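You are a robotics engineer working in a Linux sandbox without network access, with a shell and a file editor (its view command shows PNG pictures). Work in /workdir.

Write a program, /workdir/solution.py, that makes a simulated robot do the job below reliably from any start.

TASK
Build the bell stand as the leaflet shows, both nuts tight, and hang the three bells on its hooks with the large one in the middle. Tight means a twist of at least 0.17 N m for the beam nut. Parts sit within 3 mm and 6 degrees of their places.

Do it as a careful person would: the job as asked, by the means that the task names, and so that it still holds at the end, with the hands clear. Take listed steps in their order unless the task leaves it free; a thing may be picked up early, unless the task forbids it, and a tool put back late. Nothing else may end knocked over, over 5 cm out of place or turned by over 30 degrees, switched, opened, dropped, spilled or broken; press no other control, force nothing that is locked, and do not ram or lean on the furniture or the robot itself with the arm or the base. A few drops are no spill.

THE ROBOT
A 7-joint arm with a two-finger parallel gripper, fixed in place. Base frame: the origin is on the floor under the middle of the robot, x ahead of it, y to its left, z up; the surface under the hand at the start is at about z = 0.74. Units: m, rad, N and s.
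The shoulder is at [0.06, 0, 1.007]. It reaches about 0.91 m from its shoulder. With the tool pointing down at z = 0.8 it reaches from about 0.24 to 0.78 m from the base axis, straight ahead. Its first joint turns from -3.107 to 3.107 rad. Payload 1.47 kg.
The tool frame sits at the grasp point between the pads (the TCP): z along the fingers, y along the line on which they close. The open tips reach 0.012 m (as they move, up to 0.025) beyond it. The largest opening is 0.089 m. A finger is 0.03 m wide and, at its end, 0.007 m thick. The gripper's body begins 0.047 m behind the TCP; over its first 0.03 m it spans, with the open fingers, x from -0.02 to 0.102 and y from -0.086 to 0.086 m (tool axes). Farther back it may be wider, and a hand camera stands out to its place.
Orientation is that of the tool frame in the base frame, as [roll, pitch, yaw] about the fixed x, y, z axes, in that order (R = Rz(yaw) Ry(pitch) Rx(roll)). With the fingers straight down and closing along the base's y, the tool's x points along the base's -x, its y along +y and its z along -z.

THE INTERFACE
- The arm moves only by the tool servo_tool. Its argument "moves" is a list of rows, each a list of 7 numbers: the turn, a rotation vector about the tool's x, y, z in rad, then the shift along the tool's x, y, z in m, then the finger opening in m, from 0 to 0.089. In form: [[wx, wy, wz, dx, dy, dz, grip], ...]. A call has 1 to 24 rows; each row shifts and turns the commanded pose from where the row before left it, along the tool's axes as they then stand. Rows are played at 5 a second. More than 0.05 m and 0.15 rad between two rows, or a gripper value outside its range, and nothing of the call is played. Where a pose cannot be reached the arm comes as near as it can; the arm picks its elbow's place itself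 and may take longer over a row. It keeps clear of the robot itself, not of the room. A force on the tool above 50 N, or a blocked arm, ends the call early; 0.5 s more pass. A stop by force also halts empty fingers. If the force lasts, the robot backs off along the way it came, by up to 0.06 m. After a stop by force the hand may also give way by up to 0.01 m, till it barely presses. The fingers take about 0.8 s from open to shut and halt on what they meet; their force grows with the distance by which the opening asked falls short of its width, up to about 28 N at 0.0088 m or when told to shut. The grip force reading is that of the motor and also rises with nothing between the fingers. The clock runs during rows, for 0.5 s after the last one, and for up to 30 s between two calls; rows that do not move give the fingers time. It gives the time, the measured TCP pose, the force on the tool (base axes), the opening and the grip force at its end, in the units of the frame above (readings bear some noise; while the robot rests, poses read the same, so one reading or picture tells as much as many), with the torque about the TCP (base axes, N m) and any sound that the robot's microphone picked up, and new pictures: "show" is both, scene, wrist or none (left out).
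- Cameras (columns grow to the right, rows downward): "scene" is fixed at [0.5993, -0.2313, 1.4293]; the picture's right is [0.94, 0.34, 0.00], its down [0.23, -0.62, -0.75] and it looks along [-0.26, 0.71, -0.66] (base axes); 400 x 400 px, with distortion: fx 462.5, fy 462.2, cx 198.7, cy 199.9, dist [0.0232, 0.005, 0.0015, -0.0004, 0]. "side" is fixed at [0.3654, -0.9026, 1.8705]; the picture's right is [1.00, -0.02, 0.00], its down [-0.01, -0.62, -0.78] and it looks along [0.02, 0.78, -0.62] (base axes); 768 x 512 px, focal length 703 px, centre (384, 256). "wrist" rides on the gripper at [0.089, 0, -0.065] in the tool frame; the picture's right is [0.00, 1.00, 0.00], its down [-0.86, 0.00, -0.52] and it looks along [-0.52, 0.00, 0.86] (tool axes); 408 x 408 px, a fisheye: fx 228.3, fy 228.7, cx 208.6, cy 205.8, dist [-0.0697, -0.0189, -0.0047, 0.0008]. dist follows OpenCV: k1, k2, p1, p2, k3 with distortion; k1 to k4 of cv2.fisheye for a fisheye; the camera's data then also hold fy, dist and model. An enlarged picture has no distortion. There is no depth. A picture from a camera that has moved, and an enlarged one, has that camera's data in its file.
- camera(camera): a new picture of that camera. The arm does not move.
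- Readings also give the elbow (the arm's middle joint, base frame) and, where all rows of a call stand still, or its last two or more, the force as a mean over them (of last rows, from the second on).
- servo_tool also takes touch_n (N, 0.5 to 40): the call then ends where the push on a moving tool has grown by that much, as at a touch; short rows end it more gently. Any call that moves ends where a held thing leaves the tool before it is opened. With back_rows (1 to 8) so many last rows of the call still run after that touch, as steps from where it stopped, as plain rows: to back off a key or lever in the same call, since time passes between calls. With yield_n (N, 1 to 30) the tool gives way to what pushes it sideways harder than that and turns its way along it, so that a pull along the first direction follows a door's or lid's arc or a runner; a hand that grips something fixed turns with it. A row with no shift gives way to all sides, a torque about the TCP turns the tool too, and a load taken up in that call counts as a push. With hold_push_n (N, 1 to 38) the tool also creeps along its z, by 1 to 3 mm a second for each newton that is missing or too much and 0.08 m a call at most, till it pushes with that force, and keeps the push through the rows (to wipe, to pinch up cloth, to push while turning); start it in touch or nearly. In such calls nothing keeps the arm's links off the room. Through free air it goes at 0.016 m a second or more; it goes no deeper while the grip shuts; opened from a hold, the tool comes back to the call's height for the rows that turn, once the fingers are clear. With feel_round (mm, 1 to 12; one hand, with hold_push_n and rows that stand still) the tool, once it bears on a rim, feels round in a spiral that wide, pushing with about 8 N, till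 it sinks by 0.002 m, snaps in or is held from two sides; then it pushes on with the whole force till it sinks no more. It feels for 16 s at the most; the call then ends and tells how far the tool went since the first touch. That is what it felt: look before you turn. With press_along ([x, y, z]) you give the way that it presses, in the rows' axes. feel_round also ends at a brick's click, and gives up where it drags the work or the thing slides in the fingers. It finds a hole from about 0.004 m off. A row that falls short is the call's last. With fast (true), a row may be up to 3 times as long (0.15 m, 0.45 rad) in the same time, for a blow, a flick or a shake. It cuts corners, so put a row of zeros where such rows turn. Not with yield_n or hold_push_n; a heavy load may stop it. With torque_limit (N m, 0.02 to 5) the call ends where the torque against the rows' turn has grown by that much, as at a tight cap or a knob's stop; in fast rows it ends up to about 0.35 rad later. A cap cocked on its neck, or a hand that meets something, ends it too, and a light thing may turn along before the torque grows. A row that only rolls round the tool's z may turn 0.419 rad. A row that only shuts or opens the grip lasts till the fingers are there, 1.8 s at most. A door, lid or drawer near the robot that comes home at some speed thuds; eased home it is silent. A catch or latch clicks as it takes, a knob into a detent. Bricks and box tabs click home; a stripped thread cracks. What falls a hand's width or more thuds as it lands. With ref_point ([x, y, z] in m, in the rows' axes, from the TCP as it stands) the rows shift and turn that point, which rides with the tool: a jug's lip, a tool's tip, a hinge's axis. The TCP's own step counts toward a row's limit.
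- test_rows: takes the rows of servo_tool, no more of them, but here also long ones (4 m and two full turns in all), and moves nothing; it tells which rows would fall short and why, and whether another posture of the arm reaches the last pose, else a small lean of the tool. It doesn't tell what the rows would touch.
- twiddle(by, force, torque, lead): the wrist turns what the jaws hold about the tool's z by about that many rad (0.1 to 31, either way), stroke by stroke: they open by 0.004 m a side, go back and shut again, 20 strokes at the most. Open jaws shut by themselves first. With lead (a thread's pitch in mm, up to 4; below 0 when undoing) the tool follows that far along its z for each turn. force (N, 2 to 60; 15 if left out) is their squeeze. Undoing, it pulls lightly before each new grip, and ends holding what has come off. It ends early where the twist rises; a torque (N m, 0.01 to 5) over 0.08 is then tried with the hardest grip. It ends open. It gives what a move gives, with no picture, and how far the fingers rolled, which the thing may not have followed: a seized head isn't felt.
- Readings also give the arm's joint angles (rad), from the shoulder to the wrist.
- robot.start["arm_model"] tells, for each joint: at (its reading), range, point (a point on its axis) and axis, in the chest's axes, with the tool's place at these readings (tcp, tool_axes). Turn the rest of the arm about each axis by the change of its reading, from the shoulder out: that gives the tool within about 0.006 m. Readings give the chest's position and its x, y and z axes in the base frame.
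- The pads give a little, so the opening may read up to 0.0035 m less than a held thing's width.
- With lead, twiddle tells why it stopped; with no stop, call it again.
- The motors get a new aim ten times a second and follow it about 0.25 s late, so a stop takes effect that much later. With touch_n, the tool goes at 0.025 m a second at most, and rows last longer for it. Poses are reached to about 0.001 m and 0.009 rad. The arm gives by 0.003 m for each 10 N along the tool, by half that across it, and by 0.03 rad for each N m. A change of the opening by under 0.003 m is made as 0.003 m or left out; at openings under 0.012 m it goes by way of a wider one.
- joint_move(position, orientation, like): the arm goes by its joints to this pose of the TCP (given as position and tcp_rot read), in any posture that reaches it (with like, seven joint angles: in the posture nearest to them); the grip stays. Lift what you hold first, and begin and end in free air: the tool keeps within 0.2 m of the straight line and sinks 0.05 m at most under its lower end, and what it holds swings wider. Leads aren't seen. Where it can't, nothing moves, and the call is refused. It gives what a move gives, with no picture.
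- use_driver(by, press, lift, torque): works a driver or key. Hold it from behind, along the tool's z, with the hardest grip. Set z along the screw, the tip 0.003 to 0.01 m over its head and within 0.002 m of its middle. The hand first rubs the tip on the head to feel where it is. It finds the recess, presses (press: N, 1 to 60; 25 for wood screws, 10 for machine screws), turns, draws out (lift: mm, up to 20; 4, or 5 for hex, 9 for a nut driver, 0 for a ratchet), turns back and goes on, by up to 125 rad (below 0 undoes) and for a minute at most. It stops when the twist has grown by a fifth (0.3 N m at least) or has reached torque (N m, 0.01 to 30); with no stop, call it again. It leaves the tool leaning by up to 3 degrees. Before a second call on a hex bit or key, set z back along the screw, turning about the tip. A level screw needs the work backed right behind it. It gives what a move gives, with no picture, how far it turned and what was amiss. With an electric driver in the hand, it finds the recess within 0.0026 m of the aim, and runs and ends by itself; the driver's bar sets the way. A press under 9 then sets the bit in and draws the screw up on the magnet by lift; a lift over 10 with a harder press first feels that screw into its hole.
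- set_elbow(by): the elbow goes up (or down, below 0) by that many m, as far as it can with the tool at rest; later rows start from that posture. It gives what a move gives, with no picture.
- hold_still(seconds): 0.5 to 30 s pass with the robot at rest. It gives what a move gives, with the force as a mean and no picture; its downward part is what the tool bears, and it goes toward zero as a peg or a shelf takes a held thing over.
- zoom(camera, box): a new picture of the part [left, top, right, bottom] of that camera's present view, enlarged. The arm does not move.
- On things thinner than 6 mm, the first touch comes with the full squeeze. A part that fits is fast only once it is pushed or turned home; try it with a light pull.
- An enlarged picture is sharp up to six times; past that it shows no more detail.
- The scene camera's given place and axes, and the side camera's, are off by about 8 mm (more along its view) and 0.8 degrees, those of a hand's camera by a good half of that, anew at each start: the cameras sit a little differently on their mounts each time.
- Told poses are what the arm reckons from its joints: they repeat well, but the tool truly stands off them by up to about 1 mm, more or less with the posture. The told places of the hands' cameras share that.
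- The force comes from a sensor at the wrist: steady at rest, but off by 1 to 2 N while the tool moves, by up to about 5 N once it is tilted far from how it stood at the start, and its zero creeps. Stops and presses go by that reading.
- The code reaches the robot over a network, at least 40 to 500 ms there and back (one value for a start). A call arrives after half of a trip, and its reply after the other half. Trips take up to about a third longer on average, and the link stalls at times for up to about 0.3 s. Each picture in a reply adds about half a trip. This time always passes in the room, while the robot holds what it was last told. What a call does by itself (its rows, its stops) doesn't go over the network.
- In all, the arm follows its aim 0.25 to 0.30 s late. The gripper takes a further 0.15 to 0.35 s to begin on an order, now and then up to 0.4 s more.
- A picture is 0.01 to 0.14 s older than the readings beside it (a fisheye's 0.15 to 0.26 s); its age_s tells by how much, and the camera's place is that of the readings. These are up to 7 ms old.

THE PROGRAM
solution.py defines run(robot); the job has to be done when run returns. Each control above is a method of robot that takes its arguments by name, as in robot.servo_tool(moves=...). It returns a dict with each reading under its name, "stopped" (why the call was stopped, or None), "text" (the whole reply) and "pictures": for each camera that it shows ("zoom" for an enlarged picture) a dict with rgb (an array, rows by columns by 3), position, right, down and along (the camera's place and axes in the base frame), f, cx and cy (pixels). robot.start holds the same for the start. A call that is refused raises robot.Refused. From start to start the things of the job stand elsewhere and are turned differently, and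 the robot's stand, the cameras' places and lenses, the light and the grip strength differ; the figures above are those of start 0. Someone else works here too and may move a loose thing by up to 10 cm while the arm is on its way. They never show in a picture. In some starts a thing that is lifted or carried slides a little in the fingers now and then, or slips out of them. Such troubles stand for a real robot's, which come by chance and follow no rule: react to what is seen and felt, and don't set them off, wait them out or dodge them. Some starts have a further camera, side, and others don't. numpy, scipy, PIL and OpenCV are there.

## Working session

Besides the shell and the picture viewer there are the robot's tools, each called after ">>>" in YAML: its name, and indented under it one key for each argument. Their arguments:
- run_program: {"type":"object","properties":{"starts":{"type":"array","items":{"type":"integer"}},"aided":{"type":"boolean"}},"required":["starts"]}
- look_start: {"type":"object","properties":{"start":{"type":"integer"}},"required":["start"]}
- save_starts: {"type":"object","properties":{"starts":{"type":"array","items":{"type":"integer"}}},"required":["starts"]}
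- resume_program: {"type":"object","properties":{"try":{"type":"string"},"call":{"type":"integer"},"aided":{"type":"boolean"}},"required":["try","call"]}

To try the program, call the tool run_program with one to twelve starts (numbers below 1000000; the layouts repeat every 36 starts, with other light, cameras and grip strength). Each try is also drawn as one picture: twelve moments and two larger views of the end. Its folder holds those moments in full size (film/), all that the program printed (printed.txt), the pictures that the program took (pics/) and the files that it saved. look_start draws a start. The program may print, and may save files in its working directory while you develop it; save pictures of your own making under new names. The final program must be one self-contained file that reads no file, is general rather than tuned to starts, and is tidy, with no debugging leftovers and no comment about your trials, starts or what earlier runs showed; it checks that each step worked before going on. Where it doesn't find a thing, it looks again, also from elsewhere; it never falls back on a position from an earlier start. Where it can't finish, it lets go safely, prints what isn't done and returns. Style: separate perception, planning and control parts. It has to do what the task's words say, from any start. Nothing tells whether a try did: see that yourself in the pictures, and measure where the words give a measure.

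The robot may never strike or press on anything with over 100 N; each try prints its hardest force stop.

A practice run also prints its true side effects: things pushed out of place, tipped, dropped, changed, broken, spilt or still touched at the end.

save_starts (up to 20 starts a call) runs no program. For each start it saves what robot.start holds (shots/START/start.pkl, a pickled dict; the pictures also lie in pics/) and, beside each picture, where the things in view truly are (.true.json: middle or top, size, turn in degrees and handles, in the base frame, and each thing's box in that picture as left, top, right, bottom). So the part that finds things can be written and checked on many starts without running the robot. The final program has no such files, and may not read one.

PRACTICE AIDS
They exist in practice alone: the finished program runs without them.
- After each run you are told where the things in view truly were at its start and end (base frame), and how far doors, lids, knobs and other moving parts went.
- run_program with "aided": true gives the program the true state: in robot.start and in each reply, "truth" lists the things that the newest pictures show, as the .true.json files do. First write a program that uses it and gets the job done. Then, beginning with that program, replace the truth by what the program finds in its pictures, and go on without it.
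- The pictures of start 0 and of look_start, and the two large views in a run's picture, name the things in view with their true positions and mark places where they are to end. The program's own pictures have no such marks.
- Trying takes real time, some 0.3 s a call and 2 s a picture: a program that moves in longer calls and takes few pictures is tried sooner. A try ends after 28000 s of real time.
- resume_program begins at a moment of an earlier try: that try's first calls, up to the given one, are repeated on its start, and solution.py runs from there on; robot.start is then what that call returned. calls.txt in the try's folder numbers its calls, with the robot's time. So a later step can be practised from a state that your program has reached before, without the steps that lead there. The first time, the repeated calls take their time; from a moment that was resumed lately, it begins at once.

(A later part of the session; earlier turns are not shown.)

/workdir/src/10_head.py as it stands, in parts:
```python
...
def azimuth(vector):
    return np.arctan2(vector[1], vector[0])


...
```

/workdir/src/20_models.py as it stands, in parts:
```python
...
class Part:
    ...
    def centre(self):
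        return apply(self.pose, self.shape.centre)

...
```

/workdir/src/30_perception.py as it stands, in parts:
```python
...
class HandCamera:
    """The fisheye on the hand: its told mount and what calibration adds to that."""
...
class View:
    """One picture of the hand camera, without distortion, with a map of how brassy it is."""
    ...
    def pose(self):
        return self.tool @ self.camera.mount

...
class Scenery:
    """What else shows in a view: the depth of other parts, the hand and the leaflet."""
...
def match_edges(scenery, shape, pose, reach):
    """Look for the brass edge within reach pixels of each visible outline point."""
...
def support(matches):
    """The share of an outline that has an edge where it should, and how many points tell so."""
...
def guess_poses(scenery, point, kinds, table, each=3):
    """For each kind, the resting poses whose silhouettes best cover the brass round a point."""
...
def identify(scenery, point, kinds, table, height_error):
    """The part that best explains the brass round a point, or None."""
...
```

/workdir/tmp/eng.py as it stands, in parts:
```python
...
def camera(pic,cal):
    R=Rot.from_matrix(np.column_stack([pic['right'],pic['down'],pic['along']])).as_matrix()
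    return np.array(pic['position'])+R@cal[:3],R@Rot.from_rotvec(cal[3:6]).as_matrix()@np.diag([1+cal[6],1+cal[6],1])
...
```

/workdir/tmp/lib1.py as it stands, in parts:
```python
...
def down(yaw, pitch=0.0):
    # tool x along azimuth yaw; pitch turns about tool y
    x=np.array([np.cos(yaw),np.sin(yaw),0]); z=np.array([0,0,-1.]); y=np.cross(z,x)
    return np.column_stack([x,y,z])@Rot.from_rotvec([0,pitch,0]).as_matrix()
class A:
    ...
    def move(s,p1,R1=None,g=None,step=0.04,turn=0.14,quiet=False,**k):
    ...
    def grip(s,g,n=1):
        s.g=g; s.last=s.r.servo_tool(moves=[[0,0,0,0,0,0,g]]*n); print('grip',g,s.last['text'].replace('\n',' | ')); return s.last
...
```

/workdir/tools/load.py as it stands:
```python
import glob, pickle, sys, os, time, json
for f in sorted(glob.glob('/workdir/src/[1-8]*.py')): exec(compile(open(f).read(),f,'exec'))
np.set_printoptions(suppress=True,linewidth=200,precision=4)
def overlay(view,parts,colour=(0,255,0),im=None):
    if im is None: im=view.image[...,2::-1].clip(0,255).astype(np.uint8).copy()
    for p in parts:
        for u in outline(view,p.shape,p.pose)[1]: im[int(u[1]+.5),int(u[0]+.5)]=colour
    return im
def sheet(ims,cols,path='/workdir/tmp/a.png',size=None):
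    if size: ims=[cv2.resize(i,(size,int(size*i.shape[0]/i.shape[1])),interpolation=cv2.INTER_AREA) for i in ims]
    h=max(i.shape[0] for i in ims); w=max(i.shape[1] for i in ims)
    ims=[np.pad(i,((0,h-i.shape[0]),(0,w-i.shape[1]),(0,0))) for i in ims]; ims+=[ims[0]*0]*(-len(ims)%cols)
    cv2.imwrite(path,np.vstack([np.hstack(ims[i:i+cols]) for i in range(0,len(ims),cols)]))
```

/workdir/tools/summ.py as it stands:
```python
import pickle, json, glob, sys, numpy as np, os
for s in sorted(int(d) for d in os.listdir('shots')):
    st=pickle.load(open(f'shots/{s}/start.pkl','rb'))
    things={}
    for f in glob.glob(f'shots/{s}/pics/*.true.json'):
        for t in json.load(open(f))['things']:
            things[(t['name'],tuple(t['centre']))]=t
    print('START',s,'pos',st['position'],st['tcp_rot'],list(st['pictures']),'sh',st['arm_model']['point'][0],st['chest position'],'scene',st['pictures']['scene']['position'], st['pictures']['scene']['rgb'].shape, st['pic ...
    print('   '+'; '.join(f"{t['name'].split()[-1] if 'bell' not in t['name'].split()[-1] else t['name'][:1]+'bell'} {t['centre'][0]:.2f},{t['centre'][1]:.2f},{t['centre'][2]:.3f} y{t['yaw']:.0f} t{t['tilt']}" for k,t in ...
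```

View /workdir/start0/pics/000_side.png

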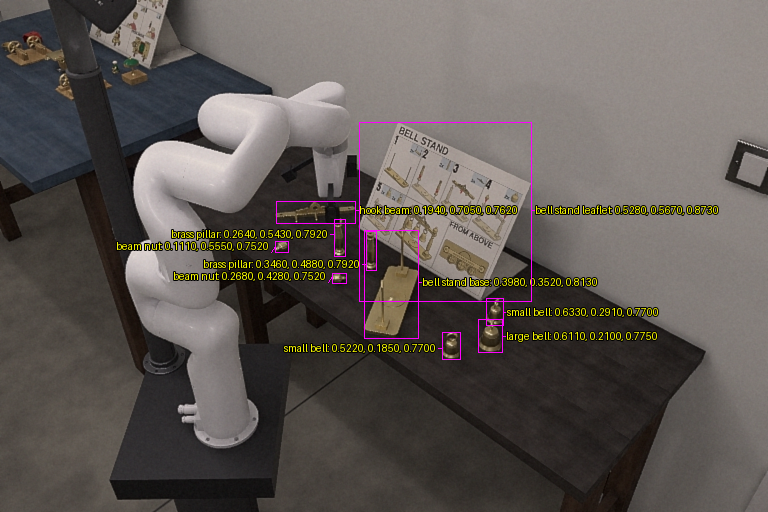

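```bash
cd /workdir && cat > tmp/t.py <<'EOF'
import time; t=time.time()
exec(open('tools/load.py').read())
st=pickle.load(open('shots/0/start.pkl','rb')); print(json.dumps(st['arm_model'])); print(st.keys())
L=pickle.load(open('runs/005_start0/log.pkl','rb'))
print([ (l['tag'],l['pic']['rgb'].shape,l['box']) for l in L])
print(json.dumps(L[0]['truth'][:4]))
L=pickle.load(open('runs/006_start8/log.pkl','rb'))
print([ (l['tag'],l['pic']['rgb'].shape) for l in L])
EOF
python3 tmp/t.py; python3 tools/summ.py | grep -v START | tail -11 | cut -c1-420
```

```text
{"at": [1.09729, -0.06877, 0.00017, 2.06211, 0.0, 1.14843, -2.04378], "range": [[-3.05433, 3.05433], [-2.02458, 2.05949], [-3.05433, 3.05433], [-0.05236, 3.15905], [-3.05433, 3.05433], [-1.65806, 3.10669], [-3.05433, 3.05433]], "point": [[0.06, 0.0, 0.0], [0.06, 0.0, 0.0], [0.0508, -0.0179, 0.2923], [0.0747, 0.0287, 0.2959], [0.2316, 0.335, 0.2262], [0.2316, 0.335, 0.2262], [0.2663, 0.4026, 0.1292]], "axis": [[0.0, 0.0, 1.0], [-0.8899, 0.4561, 0.0], [-0.0314, -0.0612, 0.9976], [-0.89, 0.456, 0.0], [0.4159, 0.8118, -0.41], [-0.89, 0.456, 0.0], [0.0, -0.0001, -1.0]], "slides": [false, false, false, false, false, false, false], "tcp": [0.2663, 0.4026, -0.0206], "tool_axes": [[-1.0, 0.0004, 0.0], [0.0004, 1.0, -0.0001], [0.0, -0.0001, -1.0]]}
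dict_keys(['stopped', 'text', 'clock', 'position', 'tcp_rot', 'contact_force', 'torque', 'gripper_width', 'grasp_force', 'joint angles', 'elbow', 'chest position', 'chest axes', 'pictures', 'arm_model'])
[('nut_full', (408, 408, 3), None), ('nut', (408, 408, 3), array([175.6487, 126.3864, 243.6487, 194.3864])), ('nut_full', (408, 408, 3), None), ('nut', (408, 408, 3), array([174.5821, 127.6996, 242.5821, 195.6996])), ('nut_full', (408, 408, 3), None), ('nut', (408, 408, 3), array([173.1218, 126.049 , 242.8794, 195.8066])), ('nut_full', (408, 408, 3), None), ('nut', (408, 408, 3), array([175.1788, 126.8668, 243.1788, 194.8668])), ('pillar_full', (408, 408, 3), None), ('pillar', (408, 408, 3), array([139.2522,  91.8903, 278.4783, 231.1164])), ('pillar_full', (408, 408, 3), None), ('pillar', (408, 408, 3), array([145.638 , 100.5543, 267.3313, 222.2477])), ('pillar_full', (408, 408, 3), None), ('pillar', (408, 408, 3), array([147.3213, 100.2383, 270.2109, 223.1279])), ('pillar_full', (408, 408, 3), None), ('pillar', (408, 408, 3), array([162.8018, 115.5211, 253.647 , 206.3663])), ('beam_full', (408, 408, 3), None), ('beam', (408, 408, 3), array([ 84.2189,  37.2165, 331.6857, 284.6834])), ('beam_full', (408, 408, 3), None), ('beam', (408, 408, 3), array([ 97.3365,  49.3733, 320.6527, 272.6896])), ('sbell_full', (408, 408, 3), None), ('sbell', (408, 408, 3), array([154.118 , 107.495 , 262.7624, 216.1394])), ('sbell_full', (408, 408, 3), None), ('sbell', (408, 408, 3), array([157.641 , 110.4572, 259.4407, 212.257 ])), ('sbell_full', (408, 408, 3), None), ('sbell', (408, 408, 3), array([161.1624, 114.1696, 256.2157, 209.2229])), ('sbell_full', (408, 408, 3), None), ('sbell', (408, 408, 3), array([166.8609, 119.0028, 251.494 , 203.6358])), ('lbell_full', (408, 408, 3), None), ('lbell',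 (408, 408, 3), array([153.1566, 106.3948, 262.8776, 216.1158])), ('lbell_full', (408, 408, 3), None), ('lbell', (408, 408, 3), array([153.6565, 107.2824, 262.415 , 216.0409])), ('lbell_full', (408, 408, 3), None), ('lbell', (408, 408, 3), array([156.4323, 107.6816, 262.3842, 213.6335])), ('base_full', (408, 408, 3), None), ('base', (408, 408, 3), array([117.3991,  69.7964, 300.525 , 252.9223])), ('base_full', (408, 408, 3), None), ('base', (408, 408, 3), array([122.2915,  75.2411, 294.118 , 247.0676])), ('base_full', (408, 408, 3), None), ('base', (408, 408, 3), array([134.4735,  86.3985, 283.5255, 235.4505])), ('base_full', (408, 408, 3), None), ('base', (408, 408, 3), array([122.8511,  75.4049, 293.9033, 246.4571])), ('base_full', (408, 408, 3), None), ('base', (408, 408, 3), array([146.5634,  99.571 , 270.6334, 223.641 ])), ('base_full', (408, 408, 3), None), ('base', (408, 408, 3), array([133.484 ,  85.431 , 283.1082, 235.0552])), ('rod_full', (408, 408, 3), None), ('rod', (408, 408, 3), array([174.1177, 128.6353, 242.1177, 196.6353])), ('rod_full', (408, 408, 3), None), ('rod', (408, 408, 3), array([175.3725, 128.7313, 243.3725, 196.7313]))]
[{"name": "bell stand base", "centre": [0.398, 0.352, 0.813], "size": [0.236, 0.078, 0.146], "yaw": -105.0, "tilt": 0, "foot_top_z": [0.74, 0.886]}, {"name": "hook beam", "centre": [0.194, 0.705, 0.762], "size": [0.22, 0.051, 0.044], "yaw": 8.0, "tilt": 0, "foot_top_z": [0.74, 0.784]}, {"name": "brass pillar", "centre": [0.264, 0.543, 0.792], "size": [0.027, 0.027, 0.104], "yaw": 26.0, "tilt": 0, "foot_top_z": [0.74, 0.844]}, {"name": "brass pillar", "centre": [0.346, 0.488, 0.792], "size": [0.027, 0.027, 0.104], "yaw": 158.0, "tilt": 0, "foot_top_z": [0.74, 0.844]}]
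[('', (400, 400, 3)), ('nut_full', (408, 408, 3)), ('nut', (408, 408, 3)), ('', (400, 400, 3)), ('', (400, 400, 3)), ('nut_full', (408, 408, 3)), ('nut', (408, 408, 3)), ('', (400, 400, 3)), ('nut_full', (408, 408, 3)), ('nut', (408, 408, 3)), ('', (400, 400, 3)), ('nut_full', (408, 408, 3)), ('nut', (408, 408, 3)), ('', (400, 400, 3)), ('nut_full', (408, 408, 3)), ('nut', (408, 408, 3)), ('', (400, 400, 3)), ('beam_full', (408, 408, 3)), ('beam', (408, 408, 3)), ('beam_x', (408, 408, 3)), ('beam_x', (408, 408, 3)), ('', (400, 400, 3)), ('', (400, 400, 3)), ('beam_full', (408, 408, 3)), ('beam', (408, 408, 3)), ('beam_x', (408, 408, 3)), ('beam_x', (408, 408, 3)), ('', (400, 400, 3)), ('beam_full', (408, 408, 3)), ('beam', (408, 408, 3)), ('beam_x', (408, 408, 3)), ('beam_x', (408, 408, 3)), ('', (400, 400, 3)), ('beam_full', (408, 408, 3)), ('beam', (408, 408, 3)), ('beam_x', (408, 408, 3)), ('beam_x', (408, 408, 3)), ('', (400, 400, 3)), ('beam_full', (408, 408, 3)), ('beam', (408, 408, 3)), ('beam_x', (408, 408, 3)), ('beam_x', (408, 408, 3)), ('', (400, 400, 3)), ('', (400, 400, 3)), ('base_full', (408, 408, 3)), ('base', (408, 408, 3)), ('', (400, 400, 3)), ('base_full', (408, 408, 3)), ('base', (408, 408, 3)), ('', (400, 400, 3)), ('base_full', (408, 408, 3)), ('base', (408, 408, 3)), ('grip', (400, 400, 3)), ('gripw', (408, 408, 3)), ('grip', (400, 400, 3)), ('gripw', (408, 408, 3)), ('grip', (400, 400, 3)), ('gripw', (408, 408, 3)), ('grip', (400, 400, 3)), ('gripw', (408, 408, 3)), ('grip', (400, 400, 3)), ('gripw', (408, 408, 3)), ('grip', (400, 400, 3)), ('gripw', (408, 408, 3)), ('grip', (400, 400, 3)), ('gripw', (408, 408, 3)), ('grip', (400, 400, 3)), ('gripw', (408, 408, 3))]
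   nut 0.08,0.54,0.752 y-23 t93; nut 0.20,0.65,0.752 y-14 t93; base 0.25,0.39,0.813 y-171 t0; leaflet 0.45,0.53,0.873 y-45 t0; pillar 0.02,0.58,0.792 y-129 t0; pillar 0.05,0.47,0.792 y42 t0; beam 0.19,0.79,0.762 y124 t0; lbell 0.37,0.27,0.775 y-114 t0; sbell 0.16,0.52,0.770 y-91 t0; sbell 0.44,0.32,0.770 y156 t0
   nut 0.29,0.47,0.752 y-65 t93; nut 0.60,0.34,0.752 y-30 t93; base 0.46,0.27,0.813 y87 t0; leaflet 0.64,0.07,0.873 y-87 t0; pillar 0.37,0.63,0.792 y-20 t0; pillar 0.38,0.43,0.792 y-130 t0; beam 0.59,0.57,0.762 y99 t0; lbell 0.36,-0.00,0.775 y86 t0; sbell 0.33,0.17,0.770 y108 t0; sbell 0.46,0.04,0.770 y8 t0
   nut 0.17,0.43,0.752 y-151 t93; nut 0.22,0.47,0.752 y-124 t93; base 0.34,0.53,0.813 y-50 t0; leaflet 0.54,0.58,0.873 y-43 t0; pillar 0.06,0.64,0.792 y-34 t0; pillar 0.31,0.43,0.792 y67 t0; beam 0.12,0.76,0.762 y156 t0; lbell 0.37,0.37,0.775 y41 t0; sbell 0.18,0.55,0.770 y-163 t0; sbell 0.43,0.28,0.770 y-150 t0
   nut 0.13,0.52,0.752 y136 t93; nut 0.24,0.57,0.752 y-172 t93; base 0.37,0.46,0.813 y-46 t0; pillar 0.16,0.56,0.792 y-99 t0; pillar 0.29,0.61,0.792 y174 t0; beam 0.23,0.77,0.762 y24 t0; lbell 0.47,0.18,0.775 y-13 t0; sbell 0.27,0.41,0.770 y-84 t0; sbell 0.39,0.32,0.770 y116 t0
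   nut 0.48,0.41,0.752 y-92 t93; nut 0.49,0.35,0.752 y78 t93; base 0.52,0.17,0.813 y90 t0; leaflet 0.70,0.12,0.873 y-89 t0; pillar 0.36,0.36,0.792 y92 t0; pillar 0.43,0.59,0.792 y75 t0; beam 0.60,0.50,0.762 y-179 t0; lbell 0.42,0.07,0.775 y-23 t0; sbell 0.40,0.18,0.770 y166 t0; sbell 0.42,0.27,0.770 y96 t0
   nut 0.31,0.26,0.752 y70 t93; nut 0.34,0.49,0.752 y67 t93; base 0.44,0.26,0.813 y-63 t0; pillar 0.29,0.38,0.792 y-131 t0; pillar 0.67,0.43,0.792 y-62 t0; beam 0.48,0.57,0.762 y90 t0; lbell 0.33,-0.07,0.775 y168 t0; sbell 0.28,0.19,0.770 y-76 t0; sbell 0.47,0.07,0.770 y-48 t0
   nut 0.16,0.44,0.752 y135 t93; nut 0.19,0.36,0.752 y41 t93; base 0.31,0.49,0.813 y-29 t0; leaflet 0.50,0.56,0.873 y-45 t0; pillar 0.06,0.67,0.792 y-40 t0; pillar 0.25,0.40,0.792 y-109 t0; beam 0.23,0.80,0.762 y-85 t0; lbell 0.41,0.29,0.775 y103 t0; sbell 0.45,0.22,0.770 y58 t0; sbell 0.55,0.22,0.770 y37 t0
   nut 0.09,0.61,0.752 y-9 t93; nut 0.35,0.28,0.752 y154 t93; base 0.25,0.46,0.813 y44 t0; pillar -0.03,0.56,0.792 y94 t0; pillar 0.09,0.50,0.792 y47 t0; beam 0.15,0.75,0.762 y-86 t0; lbell 0.40,0.23,0.775 y60 t0; sbell 0.39,0.37,0.770 y50 t0; sbell 0.49,0.31,0.770 y115 t0
   nut -0.01,0.48,0.752 y-96 t93; nut 0.06,0.55,0.752 y-179 t93; base 0.29,0.27,0.813 y-70 t0; pillar 0.13,0.52,0.792 y-153 t0; pillar 0.23,0.48,0.792 y0 t0; beam 0.23,0.68,0.762 y116 t0; lbell 0.47,0.14,0.775 y-102 t0; sbell 0.30,0.44,0.770 y-71 t0; sbell 0.54,0.10,0.770 y24 t0
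   nut 0.31,0.52,0.752 y-61 t93; nut 0.32,0.28,0.752 y-9 t93; base 0.43,0.30,0.813 y92 t0; leaflet 0.64,0.10,0.873 y-90 t0; pillar 0.40,0.56,0.792 y78 t0; pillar 0.52,0.45,0.792 y18 t0; beam 0.59,0.60,0.762 y162 t0; lbell 0.35,-0.17,0.775 y173 t0; sbell 0.43,-0.06,0.770 y145 t0; sbell 0.45,0.12,0.770 y-23 t0
   nut 0.45,0.14,0.752 y43 t93; nut 0.59,0.15,0.752 y139 t93; base 0.51,0.33,0.813 y97 t0; pillar 0.42,0.28,0.792 y86 t0; pillar 0.46,0.53,0.792 y-157 t0; beam 0.69,0.45,0.762 y121 t0; lbell 0.60,-0.17,0.775 y10 t0; sbell 0.50,-0.10,0.770 y-149 t0; sbell 0.51,0.08,0.770 y29 t0
```

```bash
cd /workdir && cat > tmp/t.py <<'EOF'
exec(open('tools/load.py').read())
ims=[]
for s,run in ((0,'005'),(8,'006')):
    st=pickle.load(open(f'shots/{s}/start.pkl','rb')); cam=HandCamera(st); L=pickle.load(open(f'runs/{run}_start{s}/log.pkl','rb'))
    cam.tint=View(st['pictures']['wrist'],cam,OPEN).tint
    for l in L:
        if l['tag'] not in ('nut','pillar','beam','sbell','lbell','base'): continue
        if s==0 and l['tag']=='nut': continue
        v=View(l['pic'],cam,l['w']); sc=Scenery(v,[]); t=time.time()
        p=v.hit(v.size/2,0.74+{'nut':.012,'pillar':.05,'beam':.02,'sbell':.03,'lbell':.035,'base':.03}[l['tag']])
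        g=guess_poses(sc,p,list(KIT),0.74); t1=time.time()
        part=identify(sc,p,list(KIT),0.74,6*MM)
        print(l['tag'],[(k,round(o,2)) for o,k,_ in g[:3]],round(t1-t,1),round(time.time()-t1,1),None if part is None else (part.kind,part.centre.round(3),round(np.degrees(azimuth(part.pose[:3,0]))),np.round(support([match_edges(sc,part.shape,part.pose,3)]),2)))
        ims.append(overlay(v,[part] if part else []))
sheet(ims,7,size=280)
EOF
python3 tmp/t.py
```

```text
pillar [('pillar', 0.28), ('beam', 0.25), ('beam', 0.23)] 0.4 0.5 ('pillar', array([0.266, 0.54 , 0.783]), -6, array([  0.79, 219.  ]))
pillar [('pillar', 0.77), ('pillar', 0.76), ('pillar', 0.72)] 0.5 0.6 ('pillar', array([0.262, 0.541, 0.783]), -1, array([  0.96, 220.  ]))
pillar [('small bell', 0.52), ('small bell', 0.52), ('small bell', 0.5)] 0.3 0.5 ('pillar', array([0.262, 0.547, 0.783]), -3, array([  0.92, 227.  ]))
pillar [('nut', 0.68), ('nut', 0.65), ('nut', 0.64)] 0.2 0.3 None
beam [('pillar', 0.64), ('pillar', 0.53), ('pillar', 0.47)] 1.0 1.2 None
beam [('pillar', 0.51), ('pillar', 0.48), ('beam', 0.39)] 1.0 1.3 ('beam', array([0.196, 0.705, 0.752]), 9, array([  0.98, 258.  ]))
sbell [('beam', 0.37), ('beam', 0.37), ('small bell', 0.37)] 0.4 0.7 ('small bell', array([0.524, 0.188, 0.761]), 5, array([  0.96, 332.  ]))
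sbell [('small bell', 0.79), ('small bell', 0.76), ('small bell', 0.72)] 0.3 0.4 ('small bell', array([0.524, 0.182, 0.761]), 5, array([  0.99, 367.  ]))
sbell [('small bell', 0.64), ('small bell', 0.62), ('small bell', 0.61)] 0.3 0.5 ('small bell', array([0.527, 0.188, 0.761]), 5, array([  0.98, 337.  ]))
sbell [('small bell', 0.7), ('small bell', 0.62), ('small bell', 0.62)] 0.3 0.5 ('small bell', array([0.524, 0.187, 0.76 ]), 5, array([  0.97, 345.  ]))
lbell [('large bell', 0.72), ('large bell', 0.7), ('large bell', 0.68)] 0.3 0.6 ('large bell', array([0.614, 0.211, 0.766]), 66, array([  0.97, 385.  ]))
lbell [('pillar', 0.44), ('large bell', 0.44), ('large bell', 0.43)] 0.4 0.7 ('large bell', array([0.614, 0.213, 0.766]), 66, array([  0.79, 318.  ]))
lbell [('large bell', 0.73), ('large bell', 0.71), ('large bell', 0.71)] 0.4 0.6 ('large bell', array([0.613, 0.209, 0.766]), 69, array([  0.81, 311.  ]))
base [('base', 0.57), ('base', 0.3), ('base', 0.29)] 0.8 0.8 None
base [('base', 0.42), ('base', 0.26), ('base', 0.23)] 0.4 0.5 ('base', array([0.399, 0.346, 0.81 ]), 75, array([  0.79, 226.  ]))
base [('base', 0.76), ('base', 0.3), ('base', 0.3)] 0.5 0.5 ('base', array([0.403, 0.348, 0.811]), 75, array([  0.99, 271.  ]))
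base [('base', 0.54), ('base', 0.32), ('base', 0.28)] 0.6 0.6 ('base', array([0.382, 0.362, 0.828]), 75, array([  0.66, 306.  ]))
base [('base', 0.73), ('base', 0.33), ('base', 0.3)] 0.7 0.7 ('base', array([0.401, 0.359, 0.81 ]), 75, array([  0.98, 258.  ]))
base [('base', 0.78), ('base', 0.31), ('base', 0.3)] 0.5 0.5 ('base', array([0.392, 0.356, 0.811]), 75, array([  1., 268.]))
nut [('nut', 0.83), ('nut', 0.72), ('nut', 0.65)] 0.2 0.3 ('nut', array([0.245, 0.536, 0.762]), -41, array([  0.98, 228.  ]))
nut [('nut', 0.86), ('nut', 0.72), ('nut', 0.69)] 0.1 0.2 ('nut', array([0.245, 0.527, 0.757]), -41, array([  0.99, 215.  ]))
nut [('nut', 0.85), ('nut', 0.82), ('nut', 0.81)] 0.1 0.2 ('nut', array([0.251, 0.538, 0.756]), 19, array([  0.93, 336.  ]))
nut [('nut', 0.89), ('nut', 0.78), ('nut', 0.77)] 0.1 0.2 ('nut', array([0.235, 0.538, 0.758]), -18, array([  0.97, 287.  ]))
nut [('nut', 0.88), ('nut', 0.8), ('nut', 0.69)] 0.2 0.3 ('nut', array([0.247, 0.533, 0.76 ]), 15, array([  0.95, 237.  ]))
beam [('base', 0.37), ('pillar', 0.21), ('base', 0.21)] 0.5 0.5 None
beam [('beam', 0.7), ('beam', 0.57), ('pillar', 0.42)] 0.8 1.0 ('beam', array([0.131, 0.641, 0.771]), -42, array([  0.97, 437.  ]))
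beam [('beam', 0.6), ('beam', 0.51), ('pillar', 0.4)] 0.9 1.1 ('beam', array([0.134, 0.644, 0.77 ]), -42, array([  0.68, 305.  ]))
beam [('base', 0.41), ('base', 0.31), ('base', 0.31)] 0.7 0.9 ('beam', array([0.121, 0.634, 0.766]), -42, array([  0.86, 258.  ]))
beam [('pillar', 0.52), ('pillar', 0.48), ('beam', 0.45)] 1.1 1.3 None
base [('base', 0.85), ('base', 0.39), ('base', 0.32)] 0.6 0.6 ('base', array([0.478, 0.48 , 0.827]), 142, array([  0.97, 223.  ]))
base [('base', 0.84), ('base', 0.35), ('base', 0.34)] 0.5 0.5 ('base', array([0.485, 0.472, 0.828]), 142, array([  1., 251.]))
base [('base', 0.32), ('base', 0.24), ('base', 0.24)] 0.3 0.4 ('base', array([0.475, 0.473, 0.826]), 143, array([  0.83, 271.  ]))
```

View /workdir/tmp/a.png

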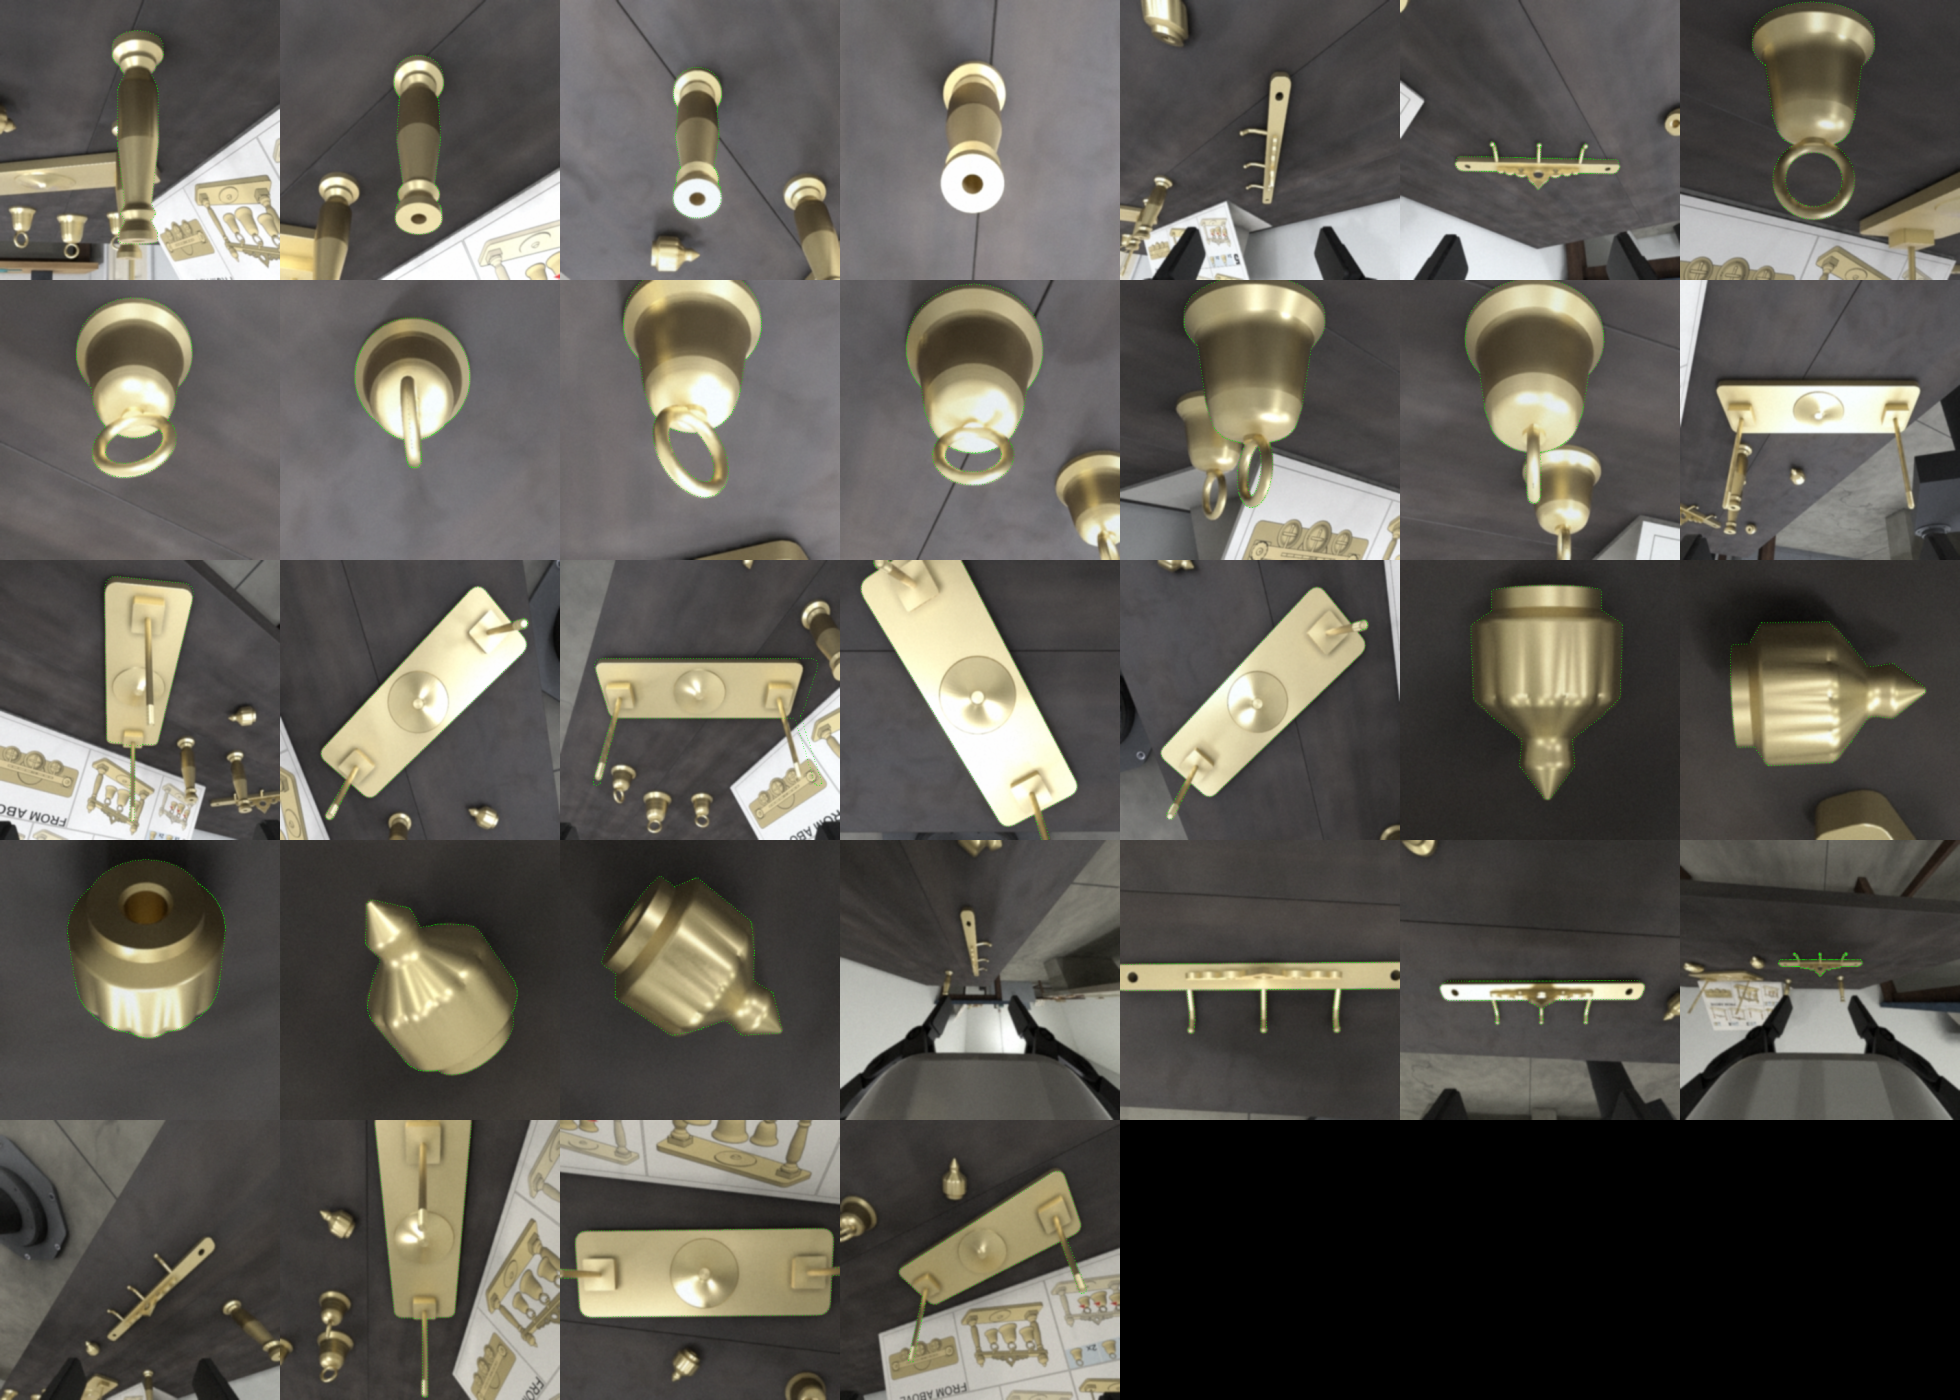

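```bash
cd /workdir && cat tmp/lib1.py > solution.py && cat >> solution.py <<'EOF'
def run(robot):
    a=A(robot); p0,R0=pose(robot.start)
    def rep(tag,p,R):
        pp,RR=pose(a.last); print(tag,np.round((pp-p)*1e3,1),np.round(np.degrees(Rot.from_matrix(RR@R.T).as_rotvec()),2),a.last['clock'],a.last['stopped'])
    p=np.array([0.5,0.1,1.05]); R=down(0.3,0.2)
    a.move([p0[0],p0[1],1.08],quiet=True); a.move(p,R,quiet=True); rep('move',p,R)
    for k in range(2): a.last=robot.hold_still(seconds=0.5); rep('hold',p,R)
    for k in range(3): a.last=robot.servo_tool(moves=[[0,0,0,0,0,0,.089]],show='none'); rep('zero',p,R)
    for k in range(3): a.move(p,R,quiet=True); rep('fix',p,R)
    a.last=robot.hold_still(seconds=0.5); rep('hold',p,R)
    for k in range(4): a.last=robot.servo_tool(moves=[[0,0,0,0.0003,0,0,.089]]); rep('+.3',p,R)
    p=p+[0,0,-0.05]; a.move(p,R,step=0.01,quiet=True); rep('down',p,R)
    a.last=robot.hold_still(seconds=1); rep('hold',p,R)
    p=p+[0,0,-0.05]; a.move(p,R,step=0.005,quiet=True,touch_n=3); rep('touch',p,R)
    a.last=robot.hold_still(seconds=1); rep('hold',p,R)
    print(a.last['text']); print(robot.camera(camera='wrist').keys(), robot.zoom(camera='wrist',box=[100,100,300,200])['pictures']['zoom']['rgb'].shape)
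    a.move(p+[0,0,.1],down(0.3),quiet=True)
    a.grip(0.03); 
    r=robot.twiddle(by=3,force=15,torque=0.2,lead=1.0); print(r['text'])
EOF
```

```text
(no output)
```

>>> run_program:
  starts: [10]

```text
start 10: the program ran to its end; ended at 31 s after 24 calls; force stops 0; side effects: none; picture: runs/009_start10/film.png
truly, at the start (base frame, m): bell stand base middle [0.399, 0.16, 0.813], turned -6.0 degrees; hook beam middle [0.633, 0.383, 0.762], turned 116.0 degrees; brass pillar middle [0.489, 0.332, 0.792], turned -170.0 degrees; brass pillar middle [0.404, 0.359, 0.792], turned -40.0 degrees; small bell middle [0.421, 0.011, 0.77], turned -132.0 degrees; large bell middle [0.349, -0.29, 0.775], turned -162.0 degrees; small bell middle [0.5, 0.003, 0.77], turned 35.0 degrees; beam nut middle [0.289, -0.097, 0.752], turned -158.0 degrees; beam nut middle [0.497, 0.392, 0.752], turned 91.0 degrees; bell stand leaflet middle [0.646, 0.001, 0.873], turned -89.0 degrees
truly, at the end (base frame, m): bell stand base middle [0.399, 0.16, 0.813], turned -6.0 degrees; hook beam middle [0.633, 0.383, 0.762], turned 116.0 degrees; brass pillar middle [0.489, 0.332, 0.792], turned -170.0 degrees; brass pillar middle [0.404, 0.359, 0.792], turned -40.0 degrees; small bell middle [0.421, 0.011, 0.77], turned -132.0 degrees; large bell middle [0.349, -0.29, 0.775], turned -162.0 degrees; small bell middle [0.5, 0.003, 0.77], turned 35.0 degrees; beam nut middle [0.289, -0.097, 0.752], turned -158.0 degrees; beam nut middle [0.497, 0.392, 0.752], turned 91.0 degrees; bell stand leaflet middle [0.646, 0.001, 0.873], turned -89.0 degrees
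move [ 0.6 -0.8 -0.2] [-0.08  0.15 -0.18] 5.8 None
hold [-0.1  0.  -0.2] [ 0.07  0.08 -0.04] 6.9 None
hold [-0.1  0.  -0.2] [ 0.07  0.08 -0.04] 7.9 None
zero [-0.1  0.  -0.2] [ 0.07  0.08 -0.04] 8.8 None
zero [-0.1  0.  -0.2] [ 0.07  0.08 -0.04] 9.6 None
zero [-0.1  0.  -0.2] [ 0.07  0.08 -0.04] 10.4 None
fix [-0.1  0.  -0.2] [ 0.07  0.08 -0.04] 11.2 None
fix [-0.1  0.  -0.2] [ 0.07  0.08 -0.04] 12.0 None
fix [ 0.  -0.1  0.7] [-0.23 -0.13 -0.05] 12.8 None
hold [0.  0.  0.7] [-0.23 -0.13 -0.05] 14.2 None
+.3 [0.9 0.7 0.7] [-0.34 -0.16 -0.08] 15.0 None
+.3 [0.9 0.6 0.8] [-0.28 -0.15 -0.06] 15.8 None
+.3 [ 1.5 -0.2  0.9] [-0.28 -0.15 -0.06] 16.6 None
+.3 [ 1.5 -0.1  0.9] [-0.34 -0.16 -0.08] 17.4 None
down [-0.2  0.6  0. ] [ 0.37 -0.13 -0.11] 19.2 None
hold [ 0.2  0.4 -0.4] [ 0.37 -0.13 -0.11] 20.8 None
touch [ 0.2  0.2 -0.7] [-0.46  0.04  0.32] 23.4 None
hold [ 0.3  0.1 -0.4] [-0.44 -0.02  0.32] 25.0 None
clock: 25.0
position: [0.5003, 0.1001, 0.9496]
tcp_rot: [3.134, -0.198, 0.307]
contact_force: [0.0, 0.2, -0.1]
mean force: [-0.02, 0.12, -0.02]
torque: [-0.03, 0.02, 0.01]
gripper_width: 0.0888
grasp_force: 0.2
joint angles: [0.983, -0.234, -0.735, 2.334, -0.213, 0.794, 0.075]
elbow: [0.0729, -0.045, 1.301]
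chest position: [0.0001, 0.0, 1.0071]
chest axes: [[1.0, 0.0, 0.0], [0.0, 1.0, 0.0], [0.0, 0.0, 1.0]]
dict_keys(['stopped', 'text', 'taken', 'pictures']) (408, 408, 3)
grip 0.03 clock: 28.0 | position: [0.4999, 0.0994, 1.0497] | tcp_rot: [-3.14, 0.0, 0.304] | contact_force: [-0.1, -0.1, -0.2] | mean force: [-0.08, -0.09, -0.1] | torque: [0.02, -0.01, 0.0] | gripper_width: 0.03 | grasp_force: 0.1 | joint angles: [0.991, -0.131, -0.723, 1.909, -0.087, 1.332, -0.009] | elbow: [0.0901, -0.018, 1.3032] | joints allow a turn about the tool's z of: [2.967, -3.84] | chest position: [0.0001, 0.0, 1.0071] | chest axes: [[1.0, 0.0, 0.0], [0.0, 1.0, 0.0], [0.0, 0.0, 1.0]]
clock: 30.8
position: [0.4999, 0.0994, 1.0497]
tcp_rot: [-3.14, 0.0, 0.304]
contact_force: [-0.1, 0.1, -0.1]
mean force: [-0.06, -0.06, -0.09]
torque: [-0.01, -0.01, 0.0]
gripper_width: 0.0
grasp_force: 21.2
joint angles: [0.991, -0.131, -0.723, 1.909, -0.087, 1.332, -0.009]
elbow: [0.0901, -0.018, 1.3032]
chest position: [0.0001, 0.0, 1.0071]
chest axes: [[1.0, 0.0, 0.0], [0.0, 1.0, 0.0], [0.0, 0.0, 1.0]]
fingers rolled: 0.0
strokes: 0
stopped: the jaws are shut, and hold nothing
```

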